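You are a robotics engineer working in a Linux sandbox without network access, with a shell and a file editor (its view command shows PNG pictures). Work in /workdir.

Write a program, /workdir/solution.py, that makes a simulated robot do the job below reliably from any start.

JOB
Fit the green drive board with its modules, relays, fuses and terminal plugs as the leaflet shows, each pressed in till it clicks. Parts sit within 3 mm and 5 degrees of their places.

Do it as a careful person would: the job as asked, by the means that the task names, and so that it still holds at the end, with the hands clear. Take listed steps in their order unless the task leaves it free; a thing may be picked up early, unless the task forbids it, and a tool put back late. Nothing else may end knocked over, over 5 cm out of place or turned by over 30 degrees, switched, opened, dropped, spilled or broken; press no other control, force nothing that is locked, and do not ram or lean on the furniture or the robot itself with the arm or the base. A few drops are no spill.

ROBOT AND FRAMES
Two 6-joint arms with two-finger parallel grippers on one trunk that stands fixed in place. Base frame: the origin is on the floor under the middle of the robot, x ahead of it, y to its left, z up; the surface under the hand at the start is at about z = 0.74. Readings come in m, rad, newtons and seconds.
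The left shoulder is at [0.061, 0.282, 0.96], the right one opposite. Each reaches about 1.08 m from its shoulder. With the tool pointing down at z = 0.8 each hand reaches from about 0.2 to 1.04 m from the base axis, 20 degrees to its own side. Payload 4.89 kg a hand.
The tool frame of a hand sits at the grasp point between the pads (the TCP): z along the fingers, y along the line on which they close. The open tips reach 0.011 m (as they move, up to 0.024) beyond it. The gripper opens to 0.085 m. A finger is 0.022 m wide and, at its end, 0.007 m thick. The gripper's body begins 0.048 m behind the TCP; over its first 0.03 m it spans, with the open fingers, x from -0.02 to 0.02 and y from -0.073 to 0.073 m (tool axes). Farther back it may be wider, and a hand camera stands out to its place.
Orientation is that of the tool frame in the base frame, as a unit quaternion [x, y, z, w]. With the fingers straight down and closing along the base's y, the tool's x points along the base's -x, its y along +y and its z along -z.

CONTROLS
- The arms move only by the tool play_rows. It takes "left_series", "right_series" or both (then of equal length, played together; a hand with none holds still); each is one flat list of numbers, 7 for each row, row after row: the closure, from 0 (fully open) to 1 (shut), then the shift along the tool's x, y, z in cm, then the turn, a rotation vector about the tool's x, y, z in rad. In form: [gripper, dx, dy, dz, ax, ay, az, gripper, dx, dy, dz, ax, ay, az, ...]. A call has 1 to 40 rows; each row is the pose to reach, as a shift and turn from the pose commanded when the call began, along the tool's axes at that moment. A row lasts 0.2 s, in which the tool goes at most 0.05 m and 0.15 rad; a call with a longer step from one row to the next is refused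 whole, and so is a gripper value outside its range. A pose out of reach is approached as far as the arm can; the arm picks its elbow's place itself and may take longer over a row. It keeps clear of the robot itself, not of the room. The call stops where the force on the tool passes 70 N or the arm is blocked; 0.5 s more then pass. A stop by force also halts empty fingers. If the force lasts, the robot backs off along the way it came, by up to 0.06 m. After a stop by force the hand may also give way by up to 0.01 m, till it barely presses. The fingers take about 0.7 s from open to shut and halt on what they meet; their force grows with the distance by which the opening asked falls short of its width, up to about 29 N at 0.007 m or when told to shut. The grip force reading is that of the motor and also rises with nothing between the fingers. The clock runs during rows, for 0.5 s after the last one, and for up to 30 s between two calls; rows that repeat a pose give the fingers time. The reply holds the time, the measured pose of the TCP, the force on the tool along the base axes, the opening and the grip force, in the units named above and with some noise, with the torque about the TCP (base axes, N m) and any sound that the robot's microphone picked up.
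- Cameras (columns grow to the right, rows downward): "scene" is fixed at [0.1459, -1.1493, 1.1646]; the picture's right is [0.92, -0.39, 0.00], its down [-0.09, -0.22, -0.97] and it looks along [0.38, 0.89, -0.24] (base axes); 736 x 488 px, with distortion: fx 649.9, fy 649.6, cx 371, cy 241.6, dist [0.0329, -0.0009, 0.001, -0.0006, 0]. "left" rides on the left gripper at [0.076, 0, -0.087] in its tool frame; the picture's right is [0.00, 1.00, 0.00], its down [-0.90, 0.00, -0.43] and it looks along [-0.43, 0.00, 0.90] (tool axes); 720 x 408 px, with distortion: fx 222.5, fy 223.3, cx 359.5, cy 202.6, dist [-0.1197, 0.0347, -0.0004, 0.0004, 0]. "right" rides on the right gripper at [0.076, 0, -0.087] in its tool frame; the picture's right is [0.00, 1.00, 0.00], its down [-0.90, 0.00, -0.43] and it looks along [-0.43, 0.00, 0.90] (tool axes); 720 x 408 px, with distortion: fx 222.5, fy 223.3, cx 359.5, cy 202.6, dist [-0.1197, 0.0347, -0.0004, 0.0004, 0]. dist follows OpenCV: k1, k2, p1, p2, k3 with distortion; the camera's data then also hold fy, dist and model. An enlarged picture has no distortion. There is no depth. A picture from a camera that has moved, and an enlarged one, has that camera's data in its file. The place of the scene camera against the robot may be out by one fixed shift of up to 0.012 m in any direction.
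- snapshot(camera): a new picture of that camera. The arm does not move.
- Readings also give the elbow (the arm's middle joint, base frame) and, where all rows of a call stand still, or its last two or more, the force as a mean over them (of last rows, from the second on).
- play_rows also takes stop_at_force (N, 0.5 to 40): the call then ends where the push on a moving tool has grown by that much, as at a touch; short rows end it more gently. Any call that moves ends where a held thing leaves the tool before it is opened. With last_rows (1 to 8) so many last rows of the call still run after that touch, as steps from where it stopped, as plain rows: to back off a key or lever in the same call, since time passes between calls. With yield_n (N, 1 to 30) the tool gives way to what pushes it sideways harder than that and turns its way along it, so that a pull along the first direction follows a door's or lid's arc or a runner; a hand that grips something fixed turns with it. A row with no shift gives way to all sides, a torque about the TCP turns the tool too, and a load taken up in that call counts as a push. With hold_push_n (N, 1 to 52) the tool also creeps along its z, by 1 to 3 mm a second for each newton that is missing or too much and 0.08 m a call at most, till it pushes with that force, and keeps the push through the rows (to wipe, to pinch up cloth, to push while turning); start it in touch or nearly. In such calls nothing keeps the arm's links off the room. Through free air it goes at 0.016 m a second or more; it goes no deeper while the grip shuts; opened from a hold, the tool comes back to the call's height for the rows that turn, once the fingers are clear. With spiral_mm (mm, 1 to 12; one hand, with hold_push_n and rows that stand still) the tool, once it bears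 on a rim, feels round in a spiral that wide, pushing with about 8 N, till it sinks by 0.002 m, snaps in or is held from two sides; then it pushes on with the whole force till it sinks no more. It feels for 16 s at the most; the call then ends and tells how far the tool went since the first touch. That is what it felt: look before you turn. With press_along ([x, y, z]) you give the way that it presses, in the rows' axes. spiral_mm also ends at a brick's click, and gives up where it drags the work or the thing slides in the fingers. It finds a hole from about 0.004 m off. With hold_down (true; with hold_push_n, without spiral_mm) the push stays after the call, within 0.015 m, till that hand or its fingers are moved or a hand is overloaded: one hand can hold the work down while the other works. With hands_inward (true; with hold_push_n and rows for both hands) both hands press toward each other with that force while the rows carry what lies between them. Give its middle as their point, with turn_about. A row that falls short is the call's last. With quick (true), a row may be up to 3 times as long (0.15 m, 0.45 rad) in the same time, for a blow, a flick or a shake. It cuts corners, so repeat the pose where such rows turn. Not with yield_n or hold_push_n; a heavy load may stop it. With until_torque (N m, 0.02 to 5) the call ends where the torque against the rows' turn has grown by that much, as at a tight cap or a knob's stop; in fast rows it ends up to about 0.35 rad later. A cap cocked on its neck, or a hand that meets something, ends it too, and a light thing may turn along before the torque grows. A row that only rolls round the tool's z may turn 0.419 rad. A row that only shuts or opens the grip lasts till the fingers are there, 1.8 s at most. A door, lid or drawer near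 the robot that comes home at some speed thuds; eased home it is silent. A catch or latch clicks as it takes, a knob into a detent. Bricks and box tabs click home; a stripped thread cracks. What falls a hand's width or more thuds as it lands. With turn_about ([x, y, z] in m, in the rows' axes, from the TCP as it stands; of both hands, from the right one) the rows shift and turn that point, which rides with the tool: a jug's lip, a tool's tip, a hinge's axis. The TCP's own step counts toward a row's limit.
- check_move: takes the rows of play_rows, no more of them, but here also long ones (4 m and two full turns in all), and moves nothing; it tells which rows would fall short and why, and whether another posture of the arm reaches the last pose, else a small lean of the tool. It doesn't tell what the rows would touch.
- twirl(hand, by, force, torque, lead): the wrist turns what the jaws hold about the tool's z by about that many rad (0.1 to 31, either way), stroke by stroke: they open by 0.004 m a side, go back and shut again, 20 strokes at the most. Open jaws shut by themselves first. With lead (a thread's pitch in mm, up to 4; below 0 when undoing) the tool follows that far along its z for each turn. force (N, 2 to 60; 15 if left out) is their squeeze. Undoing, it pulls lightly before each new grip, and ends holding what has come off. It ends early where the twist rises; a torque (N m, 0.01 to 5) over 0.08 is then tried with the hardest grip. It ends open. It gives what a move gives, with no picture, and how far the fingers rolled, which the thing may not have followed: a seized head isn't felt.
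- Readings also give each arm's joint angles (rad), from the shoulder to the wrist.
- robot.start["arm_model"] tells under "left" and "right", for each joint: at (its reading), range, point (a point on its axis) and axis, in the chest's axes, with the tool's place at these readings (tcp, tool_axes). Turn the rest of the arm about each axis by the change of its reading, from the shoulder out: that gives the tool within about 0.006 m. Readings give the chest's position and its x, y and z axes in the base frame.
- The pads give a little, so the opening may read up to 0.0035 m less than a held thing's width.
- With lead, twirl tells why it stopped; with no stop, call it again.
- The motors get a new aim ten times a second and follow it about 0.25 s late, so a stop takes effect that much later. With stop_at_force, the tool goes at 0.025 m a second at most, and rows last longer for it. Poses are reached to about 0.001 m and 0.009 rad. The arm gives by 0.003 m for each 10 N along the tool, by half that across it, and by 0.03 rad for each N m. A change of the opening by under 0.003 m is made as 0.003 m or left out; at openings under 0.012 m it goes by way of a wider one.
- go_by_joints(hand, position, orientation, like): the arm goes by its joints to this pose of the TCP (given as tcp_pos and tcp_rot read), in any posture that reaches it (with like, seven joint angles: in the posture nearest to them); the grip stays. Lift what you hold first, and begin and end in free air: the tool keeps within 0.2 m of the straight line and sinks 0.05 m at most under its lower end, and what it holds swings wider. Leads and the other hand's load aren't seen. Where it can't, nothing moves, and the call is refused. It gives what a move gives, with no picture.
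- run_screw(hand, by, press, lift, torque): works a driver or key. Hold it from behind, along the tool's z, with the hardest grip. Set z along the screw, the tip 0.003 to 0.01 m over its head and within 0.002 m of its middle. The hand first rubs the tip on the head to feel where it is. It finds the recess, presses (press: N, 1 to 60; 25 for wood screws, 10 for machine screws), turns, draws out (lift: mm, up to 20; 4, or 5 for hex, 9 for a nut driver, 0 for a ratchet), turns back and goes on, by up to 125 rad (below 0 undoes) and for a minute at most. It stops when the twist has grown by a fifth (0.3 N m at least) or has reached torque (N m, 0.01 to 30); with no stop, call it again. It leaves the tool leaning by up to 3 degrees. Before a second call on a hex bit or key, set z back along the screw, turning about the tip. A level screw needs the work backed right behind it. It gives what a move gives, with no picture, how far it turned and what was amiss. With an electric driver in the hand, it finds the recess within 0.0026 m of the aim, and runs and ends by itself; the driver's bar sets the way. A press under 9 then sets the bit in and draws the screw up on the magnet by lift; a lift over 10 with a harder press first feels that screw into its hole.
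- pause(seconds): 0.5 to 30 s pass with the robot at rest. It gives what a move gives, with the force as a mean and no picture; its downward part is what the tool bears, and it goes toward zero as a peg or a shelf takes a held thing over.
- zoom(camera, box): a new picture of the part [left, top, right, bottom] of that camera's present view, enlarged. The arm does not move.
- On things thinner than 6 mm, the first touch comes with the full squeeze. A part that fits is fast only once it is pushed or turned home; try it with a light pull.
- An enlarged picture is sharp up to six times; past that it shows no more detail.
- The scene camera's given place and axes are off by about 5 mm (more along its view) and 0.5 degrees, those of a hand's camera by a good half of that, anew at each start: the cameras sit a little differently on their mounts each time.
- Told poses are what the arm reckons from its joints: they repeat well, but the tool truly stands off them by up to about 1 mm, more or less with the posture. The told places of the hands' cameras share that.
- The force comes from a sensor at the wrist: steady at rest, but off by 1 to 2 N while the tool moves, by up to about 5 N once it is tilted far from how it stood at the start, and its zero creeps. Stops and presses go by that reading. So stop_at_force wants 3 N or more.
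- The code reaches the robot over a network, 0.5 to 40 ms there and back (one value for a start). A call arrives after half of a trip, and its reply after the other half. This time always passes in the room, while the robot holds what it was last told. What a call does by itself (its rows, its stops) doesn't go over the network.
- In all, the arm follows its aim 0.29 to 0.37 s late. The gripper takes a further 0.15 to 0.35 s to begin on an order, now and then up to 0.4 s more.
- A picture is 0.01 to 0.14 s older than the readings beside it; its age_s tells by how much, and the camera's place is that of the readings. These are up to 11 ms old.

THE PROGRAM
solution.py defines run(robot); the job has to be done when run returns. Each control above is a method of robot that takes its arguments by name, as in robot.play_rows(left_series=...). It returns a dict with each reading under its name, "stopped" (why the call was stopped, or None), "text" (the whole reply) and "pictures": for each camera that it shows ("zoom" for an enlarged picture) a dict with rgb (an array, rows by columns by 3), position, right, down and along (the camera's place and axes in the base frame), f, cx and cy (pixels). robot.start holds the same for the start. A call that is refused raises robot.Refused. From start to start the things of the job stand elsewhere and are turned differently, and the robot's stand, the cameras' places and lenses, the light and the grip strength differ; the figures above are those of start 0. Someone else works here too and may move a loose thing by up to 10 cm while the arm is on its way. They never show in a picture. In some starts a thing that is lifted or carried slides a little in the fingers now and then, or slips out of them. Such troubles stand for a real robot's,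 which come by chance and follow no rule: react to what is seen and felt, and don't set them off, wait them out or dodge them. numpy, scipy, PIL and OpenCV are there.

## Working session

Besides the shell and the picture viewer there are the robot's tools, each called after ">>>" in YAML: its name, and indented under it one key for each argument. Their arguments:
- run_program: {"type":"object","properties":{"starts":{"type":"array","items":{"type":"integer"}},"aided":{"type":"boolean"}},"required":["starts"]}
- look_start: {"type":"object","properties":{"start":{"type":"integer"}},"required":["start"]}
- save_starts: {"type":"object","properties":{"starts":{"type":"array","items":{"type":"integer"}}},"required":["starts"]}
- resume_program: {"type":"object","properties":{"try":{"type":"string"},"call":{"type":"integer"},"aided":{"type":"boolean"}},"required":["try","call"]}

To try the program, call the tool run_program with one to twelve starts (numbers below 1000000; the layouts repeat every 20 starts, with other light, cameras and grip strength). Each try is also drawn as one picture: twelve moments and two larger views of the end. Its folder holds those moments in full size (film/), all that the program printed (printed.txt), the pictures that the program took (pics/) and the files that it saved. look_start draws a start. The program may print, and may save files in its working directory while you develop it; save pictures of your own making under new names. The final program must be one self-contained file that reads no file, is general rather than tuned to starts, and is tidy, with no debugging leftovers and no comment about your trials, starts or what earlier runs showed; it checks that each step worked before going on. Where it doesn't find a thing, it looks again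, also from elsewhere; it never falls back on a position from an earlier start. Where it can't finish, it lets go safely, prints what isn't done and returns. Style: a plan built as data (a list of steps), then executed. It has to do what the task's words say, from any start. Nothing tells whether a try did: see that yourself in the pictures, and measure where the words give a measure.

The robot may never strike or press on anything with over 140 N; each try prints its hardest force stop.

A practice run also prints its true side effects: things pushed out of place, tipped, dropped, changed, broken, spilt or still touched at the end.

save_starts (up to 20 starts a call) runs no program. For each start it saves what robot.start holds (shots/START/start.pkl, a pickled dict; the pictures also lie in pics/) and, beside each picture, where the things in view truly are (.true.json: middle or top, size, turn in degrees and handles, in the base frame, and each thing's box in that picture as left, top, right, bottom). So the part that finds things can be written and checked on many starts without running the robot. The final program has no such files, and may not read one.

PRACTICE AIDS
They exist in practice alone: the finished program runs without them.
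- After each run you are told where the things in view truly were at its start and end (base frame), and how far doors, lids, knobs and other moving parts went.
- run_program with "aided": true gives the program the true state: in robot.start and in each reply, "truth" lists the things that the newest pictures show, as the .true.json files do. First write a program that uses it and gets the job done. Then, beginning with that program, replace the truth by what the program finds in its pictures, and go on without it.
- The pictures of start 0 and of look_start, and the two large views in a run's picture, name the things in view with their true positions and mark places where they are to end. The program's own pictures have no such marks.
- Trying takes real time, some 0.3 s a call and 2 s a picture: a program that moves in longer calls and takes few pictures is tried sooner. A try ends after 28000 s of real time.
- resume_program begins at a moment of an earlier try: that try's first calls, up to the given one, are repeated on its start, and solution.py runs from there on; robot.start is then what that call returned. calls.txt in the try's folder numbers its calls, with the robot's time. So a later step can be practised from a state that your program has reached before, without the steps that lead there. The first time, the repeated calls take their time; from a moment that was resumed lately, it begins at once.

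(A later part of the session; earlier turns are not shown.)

```bash
cd /workdir; cat src/p7_arm.py src/p6_grasps.py
```

```text
# ---------------------------------------------------------------- moving and looking

TRAVEL_HEIGHT = 0.068  # all that travels stays this far over the bench: above the tallest fitted part
GAPS = (12 * MM, 7 * MM, 4.5 * MM)  # how much wider than a part the fingers open, as there is room
GUARD_FORCE = 5


class Arm:
    def __init__(self, robot, side):
        self.robot, self.side, self.sign = robot, side, 1 if side == "left" else -1
        self.closure, self.camera, self.lens = 0.0, Camera(), robot.start["pictures"][side]
        self.read(robot.start)
        self.mount = inverse(self.tool) @ camera_frame(self.lens)
        self.park = pose(DOWN, (0.4, 0.6 * self.sign, 1.08))

    def read(self, reply):
        self.tool = pose(Rotation.from_quat(reply[self.side + "_tcp_rot"]).as_matrix(), reply[self.side + "_tcp_pos"])
        self.width = reply[self.side + "_gripper_width"]

    @property
    def holding(self):
        return self.closure == 1 and self.width > 3 * MM

    def play(self, poses, **options):
        rows = []
        for tool in poses:
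            row = inverse(self.tool) @ tool
            rows += [self.closure, *row[:3, 3] * 100, *rotation_vector(row[:3, :3])]
        was_holding = self.holding
        try:
            reply = self.robot.play_rows(**{self.side + "_series": [float(x) for x in rows]}, **options)
        except self.robot.Refused as refusal:
            raise Trouble(f"a move was refused ({refusal})") from None
        self.read(reply)
        if was_holding and self.width <= 3 * MM:
            raise Trouble("the part slipped out of the fingers")
        return reply

    def open(self, width=OPENING):
        self.closure = max(0.0, 1 - width / OPENING)
        self.play([self.tool])

    def shut(self):
        self.closure = 1.0
        self.play([self.tool])

    def follow(self, poses):
        """Goes through the poses in free air."""
        for k in range(0, len(poses), 22):
            stretch = poses[k:k + 22]
            reply = self.play(stretch + stretch[-1:] * 2)
            if reply["stopped"] or norm(self.tool[:3, 3] - stretch[-1][:3, 3]) > 0.012 \
                    or angle_between(self.tool, stretch[-1]) > 0.03:
                raise Trouble(f"the {self.side} arm did not get there ({reply['stopped'] or 'it fell short'})")

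    def settle(self, goal, within=0.4 * MM):
        """Takes out what is left of the way to a pose close by."""
        for _ in range(3):
            if norm(self.tool[:3, 3] - goal[:3, 3]) > within or angle_between(self.tool, goal) > 0.004:
                self.follow(self.line(goal, 0.01))

    def line(self, goal, pitch):
        way, twist = goal[:3, 3] - self.tool[:3, 3], rotation_vector(goal[:3, :3] @ self.tool[:3, :3].T)
        count = min(int(max(norm(way) / pitch, norm(twist) / 0.1)) + 1, 39)
        return [pose(turn(twist * k / count) @ self.tool[:3, :3], self.tool[:3, 3] + way * k / count)
                for k in range(1, count + 1)]

    def feel(self, goal, pitch, force):
        """Goes straight toward the pose until it pushes with this force; gives the reply."""
        return self.play(self.line(goal, pitch) + [goal], stop_at_force=force)

    def rise(self, by):
        """Goes straight up as far as it can reach, by this much at most."""
        ups = [shifted(self.tool, Z * by * share) for share in (1, 0.7, 0.4)]
        self.follow(self.line(next((up for up in ups if joints(self.sign, up) is not None), ups[-1]), 0.012))

    def fits(self, tool, width, heights, clearance=CLEARANCE, load=None):
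        """Whether the arm reaches the pose, with hand, wrist and load (points in the tool's frame) clear."""
        q = joints(self.sign, tool)
        return (q is not None and clear(heights, apply(tool, gripper_points(round(width / MM))), clearance)
                and clear(heights, wrist_points(self.sign, tool, q), clearance)
                and (load is None or clear(heights, apply(tool, load), clearance)))

    def aloft(self, tool, width, load=None):
        """The pose, raised if need be till hand and load are at travelling height."""
        points = gripper_points(round(width / MM))
        lowest = apply(tool, points if load is None else np.vstack([points, load]))[:, 2].min()
        return shifted(tool, Z * max(0.0, TABLE + TRAVEL_HEIGHT - lowest))

    def travel(self, goal, heights, load=None):
        """Goes up as far as needed, across, and down to a pose in free air."""
        hub = pose(DOWN, (0.55, 0.22 * self.sign, TABLE))
        for vias, extra in product(([], [hub]), (0, 0.012, 0.025, 0.05, 0.1, 0.16, 0.24)):
            stops = [self.aloft(tool, self.width, load) for tool in (self.tool, *vias, goal)]
            level = min(stop[2, 3] for stop in stops) + extra
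            stops = [self.tool] + [shifted(stop, Z * max(0.0, level - stop[2, 3])) for stop in stops] + [goal]
            legs = [path(self.sign, a, b) for a, b in zip(stops, stops[1:])]
            if None not in legs and all(self.fits(tool, self.width, heights, 6 * MM, load) and
                                        self.aloft(tool, self.width, load)[2, 3] < tool[2, 3] + 4 * MM
                                        for leg in legs[1:-1] for tool in leg):
                return self.follow([tool for leg in legs for tool in leg + leg[-1:] * (len(leg) > 1)])
        raise Trouble(f"the {self.side} arm has no free way")

    def viewpoint(self, target, heights, distance, slant, azimuth, sight=radians(10)):
        """A free pose from which the camera sees the target, sight off the tool's axis; as near as can be to
        the wanted slant from the vertical and azimuth. None if there is none."""
        options = product(steps(pi, pi / 9)[1:], (0, 0.2, 0.4, 0.6), (0, 0.04))
        for turned, more, farther in sorted(options, key=lambda o: abs(o[0]) + 6 * o[1] + 20 * o[2]):
            axes = turn((azimuth + turned) * Z) @ turn((sight - slant - more) * Y) @ DOWN
            tool = pose(axes, target - axes @ ((distance + farther) * np.array([-sin(sight), 0, cos(sight)]) + self.mount[:3, 3]))
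            if self.fits(tool, self.width, heights, 15 * MM) and self.aloft(tool, self.width)[2, 3] == tool[2, 3]:
                return tool
        return None

    @property
    def azimuth(self):
        """The direction in which the camera looks."""
        return atan2(-self.tool[1, 0], -self.tool[0, 0])

    def photo(self, target, size):
        """An enlarged picture around the target that is this high there."""
        lens, local = self.lens, apply(inverse(self.tool @ self.mount @ self.camera.offset), target)
        matrix = np.array([[lens["f"], 0, lens["cx"]], [0, lens.get("fy", lens["f"]), lens["cy"]], [0, 0, 1]])
        middle = cv2.projectPoints(local[None], np.zeros(3), np.zeros(3), matrix, np.array(lens.get("dist", [])))[0].ravel()
        whole = np.array(lens["rgb"].shape[1::-1])
        half = whole * np.clip(lens["f"] * size / local[2] / whole[1], 1 / 6, 0.8) / 2
        middle = np.clip(middle, half, whole - half)
        reply = self.robot.zoom(camera=self.side, box=[int(round(x)) for x in (*(middle - half), *(middle + half))])
        return View(reply["pictures"]["zoom"], self.camera, self.tool, self.width)


# ---------------------------------------------------------------- grasps

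Grasp = namedtuple("Grasp", "tool width")  # tool: the tool's pose in the part's frame
PAD_HALF_WIDTH, PIN_LENGTH = 11 * MM, 7 * MM


def grip_faces(shape, closing):
    """The part as the pads see it: points across it, its two surfaces there, and where both are flat."""
    flat = grid(steps(shape.radius, MM), steps(shape.radius, MM))
    points = shape.middle + flat @ np.array([np.cross(closing, Z), Z])
    is_round = np.array([len(solid.lower) > 4 for solid in shape.solids])
    surfaces, good = [], points[:, 2] > PIN_LENGTH
    for side in (10.0, -10.0):
        eye = shape.middle + side * closing
        hits = shape.cast(eye, points - eye)
        surfaces.append(eye @ closing - side * hits.min(1))
        good &= ~is_round[hits.argmin(1)]
    met = np.isfinite(surfaces).all(0)
    return points[met], surfaces[0][met], surfaces[1][met], good[met]


@lru_cache(maxsize=2)
def grasps(shape):
    """All pinches across the part's x or y: arrays of tool poses, widths, and how firm they are (in mm)."""
    found, centre = [], shape.centre_of_mass
    asides, depths = grid(steps(10.5 * MM, 1.5 * MM), np.arange(-7, 17, 1.25) * MM).T
    for closing in (X, Y):
        points, high, low, good = grip_faces(shape, closing)
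        for angle in np.arange(72) * pi / 36:
            z = turn(angle * closing) @ -Z
            x = np.cross(closing, z)
            plane = (points - centre) @ np.c_[x, z]
            inside = np.minimum(PAD_HALF_WIDTH - abs(plane[:, 0] - asides[:, None]), depths[:, None] - plane[:, 1])
            top, bottom = np.where(inside > -MM, high, -1).max(1), np.where(inside > -MM, low, 1).min(1)
            touch = (inside > 0) & good & (high > top[:, None] - 0.3 * MM) & (low < bottom[:, None] + 0.3 * MM)
            share = touch / np.maximum(touch.sum(1, keepdims=True), 1)
            spread = np.sqrt(np.maximum(share @ np.sum(plane ** 2, 1) - np.sum((share @ plane) ** 2, 1), 0))
            overlap, between = (inside * touch).max(1), (top + bottom) / 2
            contact = share @ points + np.outer(between - shape.middle @ closing, closing)
            swallowed = ((depths[:, None] - plane[:, 1]) * touch).max(1)
            firmness = (np.minimum(overlap, 9 * MM) + 0.5 * np.minimum(spread, 7 * MM) + 0.2 * np.minimum(swallowed, 18 * MM)
                        - 0.25 * norm(contact[:, :2]) - 0.1 * abs(contact[:, 2] - centre[2]) - 0.05 * (abs(asides) + depths)) / MM
            holds = (overlap > 2.5 * MM) & (spread > 2.5 * MM)
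            widths = (top - bottom)[holds]
            for flip in (1, -1):
                tools = np.tile(pose(np.c_[flip * x, flip * closing, z]), (len(widths), 1, 1))
                tools[:, :3, 3] = centre + np.c_[asides[holds], between[holds] - centre @ closing,
                                                 depths[holds] - tip_length(widths)] @ np.array([x, closing, z])
                found.append((tools, widths, firmness[holds]))
    return [np.concatenate(column) for column in zip(*found)]


def ease(shape, frame, tools, widths, most_lean):
    """How handy each grasp is with the part in this pose: upright and well above the bench. -inf if useless."""
    up = np.einsum("j,njk->nk", frame[2, :3], tools[:, :3, :3])
    tcp = apply(frame, tools[:, :3, 3])[:, 2]
    pads = tcp + up[:, 2] * tip_length(widths) - abs(up[:, 0]) * PAD_HALF_WIDTH - abs(up[:, 1]) * (widths / 2 + 10 * MM)
    lowest = np.minimum(pads, tcp + (up.astype("f4") @ HAND_CORNERS.T.astype("f4")).min(1))
    lean = np.arccos(np.clip(-up[:, 2], -1, 1))
    room = np.minimum(lowest - apply(frame, shape.corners)[:, 2].min(), 3.5 * MM)
    merit = room / MM - 4 * lean * (1 + lean) - 12 * abs(up[:, 1])
    return np.where((lowest - TABLE > CLEARANCE) & (lean < most_lean) & (abs(up[:, 1]) < 0.75), merit, -np.inf)
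```

```bash
cd /workdir; cat src/p8_planning.py src/p5_map.py
```

```text
# ---------------------------------------------------------------- choosing the next move of a part

class Fixture:
    """Something in which parts are set, and where it was last seen."""

    def __init__(self, name, shape, frame=None):
        self.name, self.shape, self.frame = name, shape, frame

    @property
    def thing(self):
        return self.shape, self.frame


Goal = namedtuple("Goal", "fixture places")  # places: poses of the part in the fixture's frame, all tilted alike
Move = namedtuple("Move", "arm grasp gap fixture place")
BARE_BENCH = Fixture("bench", None, np.eye(4))
MOST_LEAN, MOST_LEAN_PRESSING = radians(61), radians(21)


class Planner:
    """Finds a grasp and a place that bring a part nearer to its socket: into the socket if it can be done,
    else upright (a fuse into its stand), else as upright as can be, else just to where there is more room."""

    def __init__(self, step, arms, board, stand, heights):
        self.step, self.shape, self.arms = step, PARTS[step.kind], arms
        self.board, self.stand, self.heights = board, stand, heights

    def goals(self, frame, progress_only=False):
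        turns = [pose(turn(yaw * Z)) for yaw in ((0, pi) if self.shape.symmetric else (0,))]
        yield Goal(self.board, [seat(self.step) @ half for half in turns])
        if "fuse" in self.step.kind and self.stand.frame is not None and frame[2, 2] < 0.95:
            yield Goal(self.stand, [slot @ half for slot in STAND_SLOTS for half in turns])
        spots = self.free_spots(frame[:3, 3])
        rests = sorted(self.shape.rests, key=lambda rest: (-round(rest[2, 2], 1), -rest[2, :3] @ frame[2, :3]))
        for rest in rests:
            if not progress_only or rest[2, 2] > frame[2, 2] + 0.2:
                for spot in spots:
                    yield Goal(BARE_BENCH, [pose(turn(yaw * Z), spot) @ rest for yaw in steps(pi, pi / 9)[1:]])

    @cached_property
    def room(self):
        return distance_from(self.heights > 0)

    def free_spots(self, near):
        """A few roomy places on the bench, on the way from near to the board."""
        points = grid(np.arange(0.38, 0.86, 0.015), np.arange(-0.5, 0.45, 0.015), [TABLE])
        room = self.room[cells(points)]
        cost = norm(points - near) + 0.6 * norm(points - self.board.frame[:3, 3]) + 6 * np.maximum(0.075 - room, 0)
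        cost[room < 0.04] = np.inf
        spots = []
        while len(spots) < 3 and np.isfinite(cost.min()):
            spots.append(points[cost.argmin()])
            cost[norm(points - spots[-1]) < 0.1] = np.inf
        return spots

    def gap(self, arm, tool, width, heights):
        """The widest of the gaps with which the open hand fits there, or 0."""
        if not (arm.fits(tool, width + GAPS[-1], heights) and arm.fits(tool, width, self.heights)):
            return 0
        return next(gap for gap in GAPS if arm.fits(tool, width + gap, heights))

    def place_for(self, arm, grasp, goal, start, accept):
        """The place of the goal, free and acceptable, to which the arm has the least way from start."""
        here, ways = joints(arm.sign, start), []
        for place in goal.places:
            tool = goal.fixture.frame @ place @ grasp.tool
            there = joints(arm.sign, tool)
            if there is not None and joints(arm.sign, arm.aloft(tool, grasp.width, self.load(grasp))) is not None:
                ways.append((0 if here is None else norm(there - here), place, tool))
        return next((place for _, place, tool in sorted(ways, key=lambda way: way[0])
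                     if self.gap(arm, tool, grasp.width, self.heights) and accept(goal, place)), None)

    def load(self, grasp):
        return apply(inverse(grasp.tool), self.shape.corners[::7])

    def ease_at(self, goal, tools, widths):
        lean = MOST_LEAN_PRESSING if goal.fixture is self.board else MOST_LEAN
        return ease(self.shape, goal.fixture.frame @ goal.places[0], tools, widths, lean)

    def first_move(self, frame, progress_only=False):
        """The best Move for a part that rests in this pose, or None."""
        tools, widths, firmness = grasps(self.shape)
        merit = firmness + ease(self.shape, frame, tools, widths, MOST_LEAN)
        usable = np.isfinite(merit)
        tools, widths, merit = tools[usable], widths[usable], merit[usable]
        around = self.heights.copy()
        stamp(around, self.shape, frame, MM)
        known = {}

        @lru_cache(maxsize=None)
        def gap(arm, i):
            tool = frame @ tools[i]
            return joints(arm.sign, arm.aloft(tool, widths[i])) is not None and self.gap(arm, tool, widths[i], around)

        def leads_on(goal, place):
            if progress_only or goal.fixture is not BARE_BENCH:
                return True
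            if place.tobytes() not in known:
                known[place.tobytes()] = self.first_move(place, progress_only=True) is not None
            return known[place.tobytes()]

        for goal in self.goals(frame, progress_only):
            total = merit + self.ease_at(goal, tools, widths)
            picks = ((arm, i) for i in np.argsort(-total)[:np.isfinite(total).sum()] for arm in self.arms if gap(arm, i))
            for arm, i in islice(picks, 40 if goal.fixture is BARE_BENCH else None):
                grasp = Grasp(tools[i], widths[i])
                place = self.place_for(arm, grasp, goal, frame @ grasp.tool, leads_on)
                if place is not None:
                    return Move(arm, grasp, gap(arm, i), goal.fixture, place)
        return None

    def move_from_hand(self, arm, grasp, bench_only=False):
        """The best Move for a part that is already held, or None."""
        for goal in self.goals(shifted(np.eye(4) * 0, arm.tool[:3, 3])):
            if (goal.fixture is BARE_BENCH or not bench_only) and \
                    np.isfinite(self.ease_at(goal, grasp.tool[None], np.array([grasp.width]))[0]):
                place = self.place_for(arm, grasp, goal, arm.tool, lambda *_: True)
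                if place is not None:
                    return Move(arm, grasp, 0, goal.fixture, place)
        return None


# ---------------------------------------------------------------- the map of the bench

MAP_CORNER, MAP_SIZE = np.array([0.15, -0.75]), (1150, 1400)  # cells of 1 mm, rows along x
CLUTTER_HEIGHT, BULK_HEIGHT, LEAFLET_HEIGHT, LEAFLET_SLOPE = 38 * MM, 0.12, 0.28, 2.0
CLEARANCE = 1.2 * MM


def cells(points):
    index = np.round((points[..., :2] - MAP_CORNER) / MM).astype(int)
    return np.clip(index[..., 0], 0, MAP_SIZE[0] - 1), np.clip(index[..., 1], 0, MAP_SIZE[1] - 1)


def distance_from(mask):
    return cv2.distanceTransform((~mask).astype("u1"), cv2.DIST_L2, 5) * MM


def run_lengths(mask):
    """How far each cell lies behind the near edge of its patch."""
    count = np.cumsum(mask, axis=0, dtype="f4")
    return (count - np.maximum.accumulate(np.where(mask, 0, count), axis=0)) * MM


def stamp(heights, shape, frame, margin):
    """Raises the heights to the top of the shape, widened by margin."""
    for solid, faces in zip(shape.solids, shape.faces):
        corners = apply(frame, np.vstack([solid.lower, solid.upper]))[:, :2] / MM
        extra = (solid.radius + margin) / MM
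        xs, ys = (np.arange(np.ceil(low - extra), high + extra) * MM for low, high in zip(corners.min(0), corners.max(0)))
        points, normals = grid(xs, ys), faces[:, :3] @ frame[:3, :3].T
        room = faces[:, 3] + normals @ frame[:3, 3] + margin * norm(normals[:, :2]) - points @ normals[:, :2].T
        rising = normals[:, 2] >= 0
        top = (room[:, rising] / (normals[rising, 2] + 1e-9)).min(1)
        inside = top > (room[:, ~rising] / normals[~rising, 2]).max(1)
        where = cells(points[inside])
        heights[where] = np.maximum(heights[where], top[inside] - TABLE)


def clear(heights, points, clearance=CLEARANCE):
    return (points[:, 2] - TABLE - heights[cells(points)]).min() > clearance


class Map:
    """Where the bench is bare, and how high things stand elsewhere.

    What is neither bare nor a known thing, given as (shape, frame), is clutter; wide clutter is
    taller, and the deep patches at the back are the leaflets, which lean away from their feet.
    """

    def __init__(self, views, known):
        self.clutter, self.tape = np.ones(MAP_SIZE, bool), np.zeros(MAP_SIZE, "u1")
        self.find_tape(views)
        self.update(views, known)
        _, areas, sizes, _ = cv2.connectedComponentsWithStats(cv2.erode((~self.clutter).astype("u1"), disc(4)))
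        bench = distance_from(areas == 1 + sizes[1:, cv2.CC_STAT_AREA].argmax()) < 5 * MM
        bulk = ~bench & (distance_from(distance_from(bench) > 0.028) < 0.036)
        depth = run_lengths(bulk)
        leaflets = (depth + run_lengths(bulk[::-1])[::-1] > 0.12) & (np.arange(MAP_SIZE[0]) > MAP_SIZE[0] * 0.4)[:, None]
        tall = np.where(leaflets, np.minimum(LEAFLET_SLOPE * depth, LEAFLET_HEIGHT), BULK_HEIGHT * bulk)
        self.tall = cv2.dilate(tall.astype("f4"), np.ones((7, 7)))

    def find_tape(self, views):
        """The marking tape is flat, so it counts as bare bench."""
        yellow = np.zeros(MAP_SIZE, "u1")
        for view in views:
            points = ground(view, MM)
            rgb, seen = view.sample(points, MM)
            yellow[cells(points[seen & (matches(tone_numbers(rgb), "tape") > 0.8)])] = 1
        lines = cv2.HoughLines(cv2.erode(yellow, disc(3)), 1, 0.004, 200)
        if lines is not None:
            distance, angle = lines[0, 0]
            rows, columns = np.ogrid[:MAP_SIZE[0], :MAP_SIZE[1]]
            self.tape[abs(columns * cos(angle) + rows * sin(angle) - distance) < 13] = 1

    def update(self, views, known, own=()):
        """Takes in views of one moment. What the own things cover counts as bare."""
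        looked, bare = np.zeros((2, *MAP_SIZE), bool)
        for view in views:
            points = ground(view, MM)
            rgb, seen = view.sample(points, MM)
            numbers, pixels = tone_numbers(rgb), view.project(points).astype("f4")

            def covered(things, margin):
                masks = [view.silhouette(*thing, margin * view.focal / norm(thing[1][:3, 3] - view.eye)) for thing in things]
                return cv2.remap(np.max(masks, axis=0), pixels, None, cv2.INTER_NEAREST) > 0 if masks else False

            tape = (matches(numbers, "tape") > 0.3) & (self.tape[cells(points)] > 0)
            plain = (matches(numbers, "bench") > 0.3) | tape | covered(own, 4 * MM)
            plain = cv2.morphologyEx(plain.astype("u1"), cv2.MORPH_CLOSE, disc(2)) > 0
            seen &= ~np.array(covered(known, 3 * MM))
            looked[cells(points[seen])] = True
            bare[cells(points[seen & plain])] = True
        footprints = np.zeros(MAP_SIZE, "f4")
        for thing in known:
            stamp(footprints, *thing, 8 * MM)
        self.clutter = np.where(looked, ~bare, self.clutter) & (footprints == 0)

    def heights(self, things, margin=2):
        """The height of each cell; margin (in cells) grows the clutter, or shrinks it if negative."""
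        clutter = (cv2.dilate if margin > 0 else cv2.erode)(self.clutter.astype("u1"), disc(abs(margin)))
        heights = np.maximum(self.tall, clutter * np.float32(CLUTTER_HEIGHT))
        for thing in things:
            stamp(heights, *thing, 0.7 * MM)
        return heights
```

```bash
cd /workdir; cat src/p9_job.py
```

```text
# ---------------------------------------------------------------- the job

SURVEY = [(x, y) for y in (0.22, -0.28) for x in (0.76, 0.58, 0.38)]  # where the cameras look down from
SURVEY_HEIGHT = 1.053
UNCALIBRATED = (0.01, 0.01, 0.01, 0.02, 0.02, 0.1)
ATTEMPTS = 14  # moves and mishaps allowed for one part
PRESS_FORCES = (28, 40)


def convincing(fit):
    return fit.edges > 0.4 and fit.colour > 0.2


def sure(fit):
    return fit.edges > 0.58 and fit.colour > 0.2


def best(fits):
    return max(fits, key=lambda fit: fit.score)


class Job:
    def __init__(self, robot):
        self.arms = [Arm(robot, "right"), Arm(robot, "left")]  # the one at work comes first
        self.board = Fixture("board", Shape(bare_board(), BOARD_GRAIN))
        self.stand = Fixture("fuse stand", STAND)
        self.map = self.survey_views = None
        self.hints = {}  # for each kind of part, the poses in which one was seen, the likeliest first
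        self.board_views = []  # (arm, board's pose, view): the board as it should look
        self.board_in_doubt = False
        self.closed_on = None  # the planner and grasp of what the hand holds

    # ------------------------------------------------------------ getting to know the bench

    @property
    def known(self):
        return [fixture.thing for fixture in (self.board, self.stand) if fixture.frame is not None]

    def heights(self, margin=2):
        return self.map.heights(self.known, margin) if self.map else np.zeros(MAP_SIZE, "f4")

    def use(self, arm):
        """Parks the other arm."""
        if arm is not self.arms[0]:
            self.arms.reverse()
        other = self.arms[1]
        if norm(other.tool[:3, 3] - other.park[:3, 3]) > 0.02:
            other.travel(other.park, self.heights())
        return arm

    def look(self, target, size, distance=0.2, slant=radians(10), turned=0.0, sight=radians(10), arms=None, load=None):
        """Brings a camera over the target and takes a picture."""
        heights = self.heights()
        for arm in arms or sorted(self.arms, key=lambda arm: -arm.sign * target[1] - 0.15 * (arm is self.arms[0])):
            tool = arm.viewpoint(target, heights, distance, slant, np.clip(arm.azimuth, -1.5, 1.5) + turned, sight)
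            if tool is not None:
                self.use(arm).travel(tool, heights, load)
                return arm.photo(target, size)
        raise Trouble("no camera can be brought there")

    def survey(self, shift=0.0):
        """Pictures of the whole bench from above."""
        views = []
        for arm in sorted(self.arms, key=lambda arm: -arm.sign):
            if self.map:
                self.use(arm)
            for x, y in SURVEY:
                if y * arm.sign > 0:
                    tool = pose(DOWN, (x - arm.mount[0, 3] * -1 - shift, y - shift * arm.sign, SURVEY_HEIGHT))
                    arm.follow(path(arm.sign, arm.tool, shifted(arm.tool, Z * max(0.0, SURVEY_HEIGHT - arm.tool[2, 3]))) or [])
                    arm.follow(path(arm.sign, arm.tool, tool))
                    views.append(arm.photo(np.array([x - shift + 0.07, y - shift * arm.sign, TABLE]), 0.44))
        self.survey_views, self.hints = views, {}

    def sightings(self, views, shape, count, wanted=None, rests=None):
        """Fits of the shape at the strongest spots of its colours in the views, the best first."""
        found = sorted(((strength, place, view) for view in views
                        for strength, place in spots(view, shape, shape.centre_of_mass[2], wanted)),
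                       key=lambda spot: -spot[0] / sqrt(1 + 4 * norm(spot[1][:2] - spot[2].eye[:2])))
        places, fits = [], []
        for _, place, view in found:
            if len(fits) < count and all(norm(place - other) > shape.radius for other in places):
                places.append(place)
                fits.append(search_bench([view], shape, place, 0.012 + 0.35 * shape.radius, rests))
        return sorted(fits, key=lambda fit: -fit.score)

    def on_bench(self, points):
        """Which points are neither on the board nor among the tall things."""
        local = abs(apply(inverse(self.board.frame), points))
        return ((local[..., 0] > 0.112) | (local[..., 1] > 0.076)) & (self.map.tall[cells(points)] == 0)

    def find_board(self):
        for shift in (0.0, 0.05, -0.04):
            self.survey(shift)
            if not self.map:
                for arm in self.arms:
                    arm.camera.gains = white_balance([view.rgb for view in self.survey_views if view.camera is arm.camera])
            fits = self.sightings(self.survey_views, self.board.shape, 3, rests=[np.eye(4)])
            if fits and fits[0].colour > 0.5:
                self.board.frame = pose(turn(atan2(fits[0].frame[1, 0], fits[0].frame[0, 0]) * Z), (*fits[0].frame[:2, 3], TABLE))
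                return
        raise Trouble("the board is not to be seen")

    def calibrate(self, arm):
        """Looks at the board from four sides to learn how the arm's camera really sits."""
        shape = self.board.shape
        for _ in range(3):
            views, frames = [], []
            for azimuth, slant in ((-1.9, 22), (-0.6, 10), (0.6, 10), (1.9, 22)):
                views.append(self.look(apply(self.board.frame, shape.middle), 0.25, 0.24, radians(slant),
                                       azimuth - np.clip(arm.azimuth, -1.5, 1.5), radians(slant), [arm]))
                frames.append(self.track(self.board, views[-1], freedom=UNCALIBRATED))
            for _ in range(3):
                frames = [refine([view], shape, frame, UNCALIBRATED, (3, 2, 1.5, 1, 1, 0.7)) for view, frame in zip(views, frames)]
                frames = [calibrate(views, shape, frames)] * len(views)
            if graded([Patch(view, shape, frames[0][:3, 3], 0) for view in views], frames[0]).edges > 0.68:
                self.board.frame = frames[0]
                return
            arm.camera.offset = np.eye(4)
        raise Trouble(f"the {arm.side} camera's pictures of the board do not agree")

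    def prepare(self):
        self.find_board()
        first_seen = self.board.frame
        self.map = Map(self.survey_views, self.known)
        for arm in list(self.arms):
            self.calibrate(arm)
        stands = self.sightings(self.survey_views, STAND, 3, self.on_bench, [np.eye(4)])
        if stands and convincing(stands[0]):
            self.stand.frame = stands[0].frame
        self.map = Map(self.survey_views, [(self.board.shape, first_seen)] + self.known[1:])
        self.view_board()

    def track(self, fixture, view, screens=(), freedom=ON_BENCH):
        """Brings the fixture's pose up to date from a view, also if it has been moved; gives the pose."""
        fit = search_near([view], fixture.shape, fixture.frame, 0.015, freedom, screens)
        if not sure(fit):
            moved = [search_near([view], fixture.shape, other.frame, 0.006, freedom, screens)
                     for other in self.sightings([view], fixture.shape, 2, rests=[np.eye(4)])]
            fit = best([fit] + moved)
        if not (convincing(fit) and fit.colour > 0.4):
            raise Moved(fixture)
        fixture.frame = fit.frame
        return fit.frame

    def recover(self, fixture, load=None, screens=lambda view: ()):
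        """Looks for a fixture that is no longer where it was, from higher up and from several sides."""
        for turned in (0.0, 1.5, -3.0):
            view = self.look(fixture.frame[:3, 3], 0.45, 0.33, turned=turned, arms=self.arms[:1], load=load)
            with suppress(Moved):
                return self.track(fixture, view, screens(view))
        raise Trouble(f"the {fixture.name} is not to be seen")

    def view_board(self):
        """Takes two pictures of the whole board and keeps them for comparison."""
        arm, views = self.arms[0], []
        for _ in range(4):
            before = self.board.frame
            across = atan2(before[1, 1], before[0, 1]) - np.clip(arm.azimuth, -1.5, 1.5)
            turned, slant = ((across + pi / 2) % pi - pi / 2, 10) if not views else (-1.4 * np.sign(arm.azimuth), 30)
            view = self.look(apply(before, self.board.shape.middle), 0.25, 0.26, radians(slant), turned, radians(12), [arm])
            try:
                self.track(self.board, view)
            except Moved:
                self.recover(self.board)
            views = views + [view] if norm(self.board.frame[:3, 3] - before[:3, 3]) < 0.01 else []
            if len(views) == 2:
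                self.map.update(views, self.known)
                self.board_views = [(arm, self.board.frame, view) for view in views]
                return views
        raise Trouble("the board does not stay in place")

    # ------------------------------------------------------------ finding a part

    def find(self, kind):
        """The pose of a loose part of this kind, from two close looks."""
        shape = PARTS[kind]
        for shift in (None, 0.0, 0.05, -0.04):
            if shift is not None:
                self.survey(shift)
                self.board_in_doubt = True
            if kind not in self.hints:
                self.hints[kind] = [fit.frame for fit in self.sightings(self.survey_views, shape, 6, self.on_bench) if fit.edges > 0.25]
            if self.board_in_doubt:
                frame = self.find_on_board(shape)
                if frame is not None:
                    return frame
                self.board_in_doubt = False
            while self.hints[kind]:
                frame = self.inspect(shape, self.hints[kind].pop(0))
                if frame is not None:
                    return frame
        raise Stuck("no such part is to be found")

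    def inspect(self, shape, hint):
        """Looks closely at the hinted pose, and around it if the part is not there."""
        screens, expected = self.known, apply(hint, shape.middle)
        first = self.look(expected, 0.24)
        fits = [search_near([first], shape, hint, 0.008, ON_BENCH, screens)]
        if not sure(fits[0]):
            fits += self.sightings([first], shape, 3, self.on_bench)
        guess = best(fits)
        if guess.colour < 0.15:
            return None
        place = apply(guess.frame, shape.middle)
        views = [first, self.second_look(place)]
        fit = search_near(views, shape, guess.frame, 0.006, ON_BENCH, screens)
        other = search_bench(views, shape, place, 0.012, screens=screens)
        fit = other if other.score > 1.05 * fit.score else fit
        if not sure(fit):
            other = search_anyhow(views, shape, place, 0.02, screens)
            fit = other if other.score > 1.1 * fit.score else fit
        if not convincing(fit):
            return None
        self.map.update(views[:1], self.known, [(shape, fit.frame)])
        return fit.frame

    def second_look(self, place, slant=33):
        arm = self.arms[0]
        return self.look(place, 0.1, 0.23, radians(slant), -1.2 * np.sign(arm.azimuth), radians(18), [arm])

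    def find_on_board(self, shape):
        """Compares the board with how it looked, and gives the pose of a part that has come to lie on it."""
        views = []
        for arm, frame, earlier in self.board_views:
            self.use(arm).travel(earlier.tool, self.heights())
            views.append(arm.photo(apply(frame, self.board.shape.middle), 0.25))
            with suppress(Moved):
                if norm(self.track(self.board, views[-1])[:3, 3] - frame[:3, 3]) < 2 * MM:
                    views[-1].before = earlier

        def near_board(points):
            return (abs(apply(inverse(self.board.frame), points))[..., :2] < (0.135, 0.1)).all(-1)

        screens = self.known
        for _, place in spots(views[0], shape, DECK * MM + 0.012, near_board)[:2]:
            fit = search_anyhow(views, shape, place, 0.026, screens)
            if fit.edges > 0.3 and fit.colour > 0.1:
                place = apply(fit.frame, shape.middle)
                close = [self.look(place, 0.1, arms=self.arms[:1]), self.second_look(place, 28)]
                fit = search_near(close + views, shape, fit.frame, 0.004, FREE, screens)
                if fit.edges > 0.35:
                    return fit.frame
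        return None

    # ------------------------------------------------------------ moving a part

    def planner(self, step, margin=2):
        return Planner(step, self.arms, self.board, self.stand, self.heights(margin))

    def pick(self, planner, move, frame):
        """Takes hold of the part; gives the grasp as it came out."""
        arm, shape, grasp = self.use(move.arm), planner.shape, move.grasp
        arm.open(grasp.width + move.gap)
        arm.travel(arm.aloft(frame @ grasp.tool, arm.width), planner.heights)
        view, tight = arm.photo(apply(frame, shape.middle), 0.07), (2 * MM, 2 * MM, 0.2 * MM, 0.003, 0.003, 0.03)
        fit = search_near([view], shape, frame, 0.003, tight, self.known)
        if fit.edges < 0.35 or norm(apply(fit.frame, shape.middle) - apply(frame, shape.middle)) > 4 * MM:
            raise Trouble("the part is not where it was")
        goal = fit.frame @ grasp.tool
        arm.settle(shifted(goal, Z * (arm.tool[2, 3] - goal[2, 3])))
        if arm.feel(goal, 4 * MM, GUARD_FORCE)["stopped"] and arm.tool[2, 3] > goal[2, 3] + 1.5 * MM:
            raise Trouble("the fingers met something on the way down")
        if arm.tool[2, 3] > goal[2, 3] + 0.5 * MM:
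            arm.feel(goal, MM, GUARD_FORCE)
        arm.shut()
        if abs(arm.width - grasp.width) > 3 * MM:
            arm.open(grasp.width + move.gap)
            raise Trouble("the fingers did not close on the part as expected")
        drift = inverse(arm.tool) @ goal
        return Grasp(grasp.tool @ inverse(pose(position=drift[:3, 3] * (1, 0, 1))), grasp.width)

    def measure_hold(self, arm, shape, grasp):
        """The grasp as the camera shows it now, for the part may have slid in the fingers."""
        frame, axes = arm.tool @ inverse(grasp.tool), arm.tool[:3, :3]
        middle = apply(frame, shape.middle)
        view = arm.photo(middle, 2.6 * shape.radius)
        still = refine([view], shape, frame, (MM, 0.7 * MM, 0.3 * MM, 0.01, 0.02, 0.01), (1.2, 1, 0.8, 0.6, 0.5), axes=axes)
        fit = graded([Patch(view, shape, middle, 0)], still)
        if fit.edges < 0.62:
            frames = [shape.centred(turn(angle * axes[:, 1]) @ frame[:3, :3], middle - Z * drop)
                      for angle in steps(0.6, 0.1) for drop in np.arange(-2, 16, 2) * MM]
            shifts = grid(steps(3 * MM, shape.grain), steps(2.5 * MM, shape.grain), [0]) @ axes.T
            slid = search([view], shape, frames, shifts, (2 * MM, MM, 2 * MM, 0.015, 0.1, 0.015), axes=axes, keep=4)
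            fit = slid if slid.score > fit.score + 0.1 * abs(fit.score) else fit
        if fit.edges < 0.3:
            raise Trouble("the part does not sit in the fingers as it should")
        return Grasp(inverse(fit.frame) @ arm.tool, arm.width if abs(arm.width - grasp.width) > 2 * MM else grasp.width), view

    def bring(self, planner, move):
        """Carries the part over its place, and looks at hold and fixture; gives the Move as it then stands."""
        arm, fixture, shape = move.arm, move.fixture, planner.shape
        for _ in range(5):
            load = planner.load(move.grasp)
            target = move.fixture.frame @ move.place @ move.grasp.tool
            arm.travel(arm.aloft(target, arm.width, load), planner.heights, load)
            grasp, _ = self.measure_hold(arm, shape, move.grasp)
            self.closed_on, fixture = (planner, grasp), move.fixture
            if fixture is not BARE_BENCH:
                def held(view):
                    return [(shape, view.tool @ inverse(grasp.tool))]
                view = arm.photo(apply(fixture.frame, move.place[:3, 3]), 0.15)
                try:
                    self.track(fixture, view, held(view))
                except Moved:
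                    self.recover(fixture, load, held)
                planner = self.planner(planner.step)
            now = fixture.frame @ move.place @ grasp.tool
            move = move._replace(grasp=grasp, gap=planner.gap(arm, now, grasp.width, planner.heights))
            if not move.gap:
                move = planner.move_from_hand(arm, grasp)
                if move is None:
                    break
            elif norm(now[:2, 3] - arm.tool[:2, 3]) < 0.012 and angle_between(now, arm.tool) < 0.12:
                return move
        raise Trouble("there is no room to set the part down as it is held")

    def lower(self, move, above, aside=0.0):
        """Brings the part straight down to just above its place; gives the tool's pose for the place."""
        arm, goal = move.arm, shifted(move.fixture.frame @ move.place @ move.grasp.tool, aside)
        arm.settle(shifted(goal, Z * (arm.tool[2, 3] - goal[2, 3])), MM)
        if arm.feel(shifted(goal, Z * above), 5 * MM, GUARD_FORCE)["stopped"]:
            raise Trouble("the part met something on the way down")
        arm.settle(shifted(goal, Z * above), 0.2 * MM)
        return goal

    def release(self, move):
        move.arm.open(move.grasp.width + move.gap)
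        self.closed_on = None
        move.arm.rise(0.05)

    def set_down(self, planner, move):
        """Sets the part on the bench or into the stand; says whether it went down all the way."""
        goal = self.lower(move, 13 * MM if move.fixture is self.stand else 6 * MM)
        move.arm.feel(shifted(goal, -6 * MM * Z), 1.5 * MM, 3)
        if move.arm.tool[2, 3] > goal[2, 3] + 4 * MM and move.fixture is self.stand:
            return False
        self.hints[planner.step.kind].insert(0, move.arm.tool @ inverse(move.grasp.tool))
        self.release(move)
        return True

    def press(self, move, goal):
        """Presses the part into its socket; says whether it went home."""
        arm = move.arm
        for force in PRESS_FORCES:
            reply = arm.feel(shifted(goal, -Z * (force / 3.2 + 3) * MM), 1.5 * MM, force)
            left = arm.tool[2, 3] - goal[2, 3]
            if "snap" in reply["text"]:
                return True
            if left > 6 * MM:
                return False
        return left < MM

    def carry_out(self, planner, move, frame):
        """Does one Move; says whether the part went home in its socket."""
        move = move._replace(grasp=self.pick(planner, move, frame))
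        self.closed_on = planner, move.grasp
        for _ in range(4):
            move.arm.rise(0.02)
            move = self.bring(planner, move)
            if move.fixture is not self.board:
                if self.set_down(planner, move):
                    return False
            elif self.press(move, self.lower(move, 13 * MM)):
                self.release(move)
                return True
        raise Trouble(f"the part does not go into the {move.fixture.name}")

    def check_seat(self, step):
        """Looks whether the part sits in its place, and if so adds it to the board."""
        shape, bare = PARTS[step.kind], self.board.shape
        earlier = self.board_views
        self.board.shape = Shape(bare.solids + shape.solids_at(seat(step)), BOARD_GRAIN)
        views = self.view_board()
        place, screens = self.board.frame @ seat(step), [(bare, self.board.frame)]
        frames = [shifted(place, Z * up * MM) for up in (0, 3, 6, 9)]
        fit = best([search_near(views, shape, frame, 0.002, (MM, MM, 2 * MM, 0.05, 0.05, 0.05), screens) for frame in frames])
        if fit.edges > 0.3 and norm(fit.frame[:3, 3] - place[:3, 3]) < 2 * MM and angle_between(fit.frame, place) < radians(4):
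            return True
        self.board.shape, self.board_views, self.board_in_doubt = bare, earlier, True
        return False

    def let_go(self):
        """Sets down what the hand holds, on a free spot if it can, and lifts the open hand clear."""
        arm = self.arms[0]
        if arm.holding and self.closed_on:
            planner, grasp = self.closed_on
            with suppress(Trouble):
                arm.rise(0.02)
                move = self.planner(planner.step).move_from_hand(arm, grasp, bench_only=True)
                if move:
                    load = planner.load(grasp)
                    arm.travel(arm.aloft(move.place @ grasp.tool, arm.width, load), self.heights(), load)
            with suppress(Trouble):
                for _ in range(3):
                    if arm.feel(shifted(arm.tool, -0.1 * Z), 3 * MM, 3)["stopped"]:
                        break
        if self.closed_on:
            planner, grasp = self.closed_on
            below = arm.tool @ inverse(grasp.tool)
            self.hints[planner.step.kind].insert(0, shifted(below, Z * (TABLE - apply(below, planner.shape.corners)[:, 2].min())))
            self.closed_on, self.board_in_doubt = None, True
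        if arm.closure:
            arm.open(min(arm.width + GAPS[1], OPENING))
        arm.rise(max(0.01, arm.aloft(arm.tool, arm.width)[2, 3] - arm.tool[2, 3]))

    def fit(self, step):
        for _ in range(ATTEMPTS):
            try:
                self.arms[0].open()
                frame = self.find(step.kind)
                for margin in (2, 0, -3):
                    planner = self.planner(step, margin)
                    move = planner.first_move(frame)
                    if move:
                        break
                else:
                    raise Trouble("no hand can get at the part")
                try:
                    if self.carry_out(planner, move, frame):
                        move.arm.open()
                        if self.check_seat(step):
                            return
                except Trouble:
                    if not self.closed_on:
                        self.hints[step.kind].insert(0, frame)
                    raise
            except Trouble as trouble:
                print(f"{step.name}: {trouble}")
                with suppress(Trouble):
                    self.let_go()
        raise Stuck("too many attempts failed")

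    def finish(self):
        for arm in self.arms:
            with suppress(Trouble):
                arm.open()
                arm.travel(arm.park, self.heights())


def run(robot):
    job, left = Job(robot), list(PLAN)
    try:
        job.prepare()
        while left:
            job.fit(left[0])
            print(f"fitted: {left.pop(0).name}")
    except (Trouble, Stuck) as trouble:
        print(f"stopped, as {trouble}; not fitted: {', '.join(step.name for step in left)}")
    job.finish()
```

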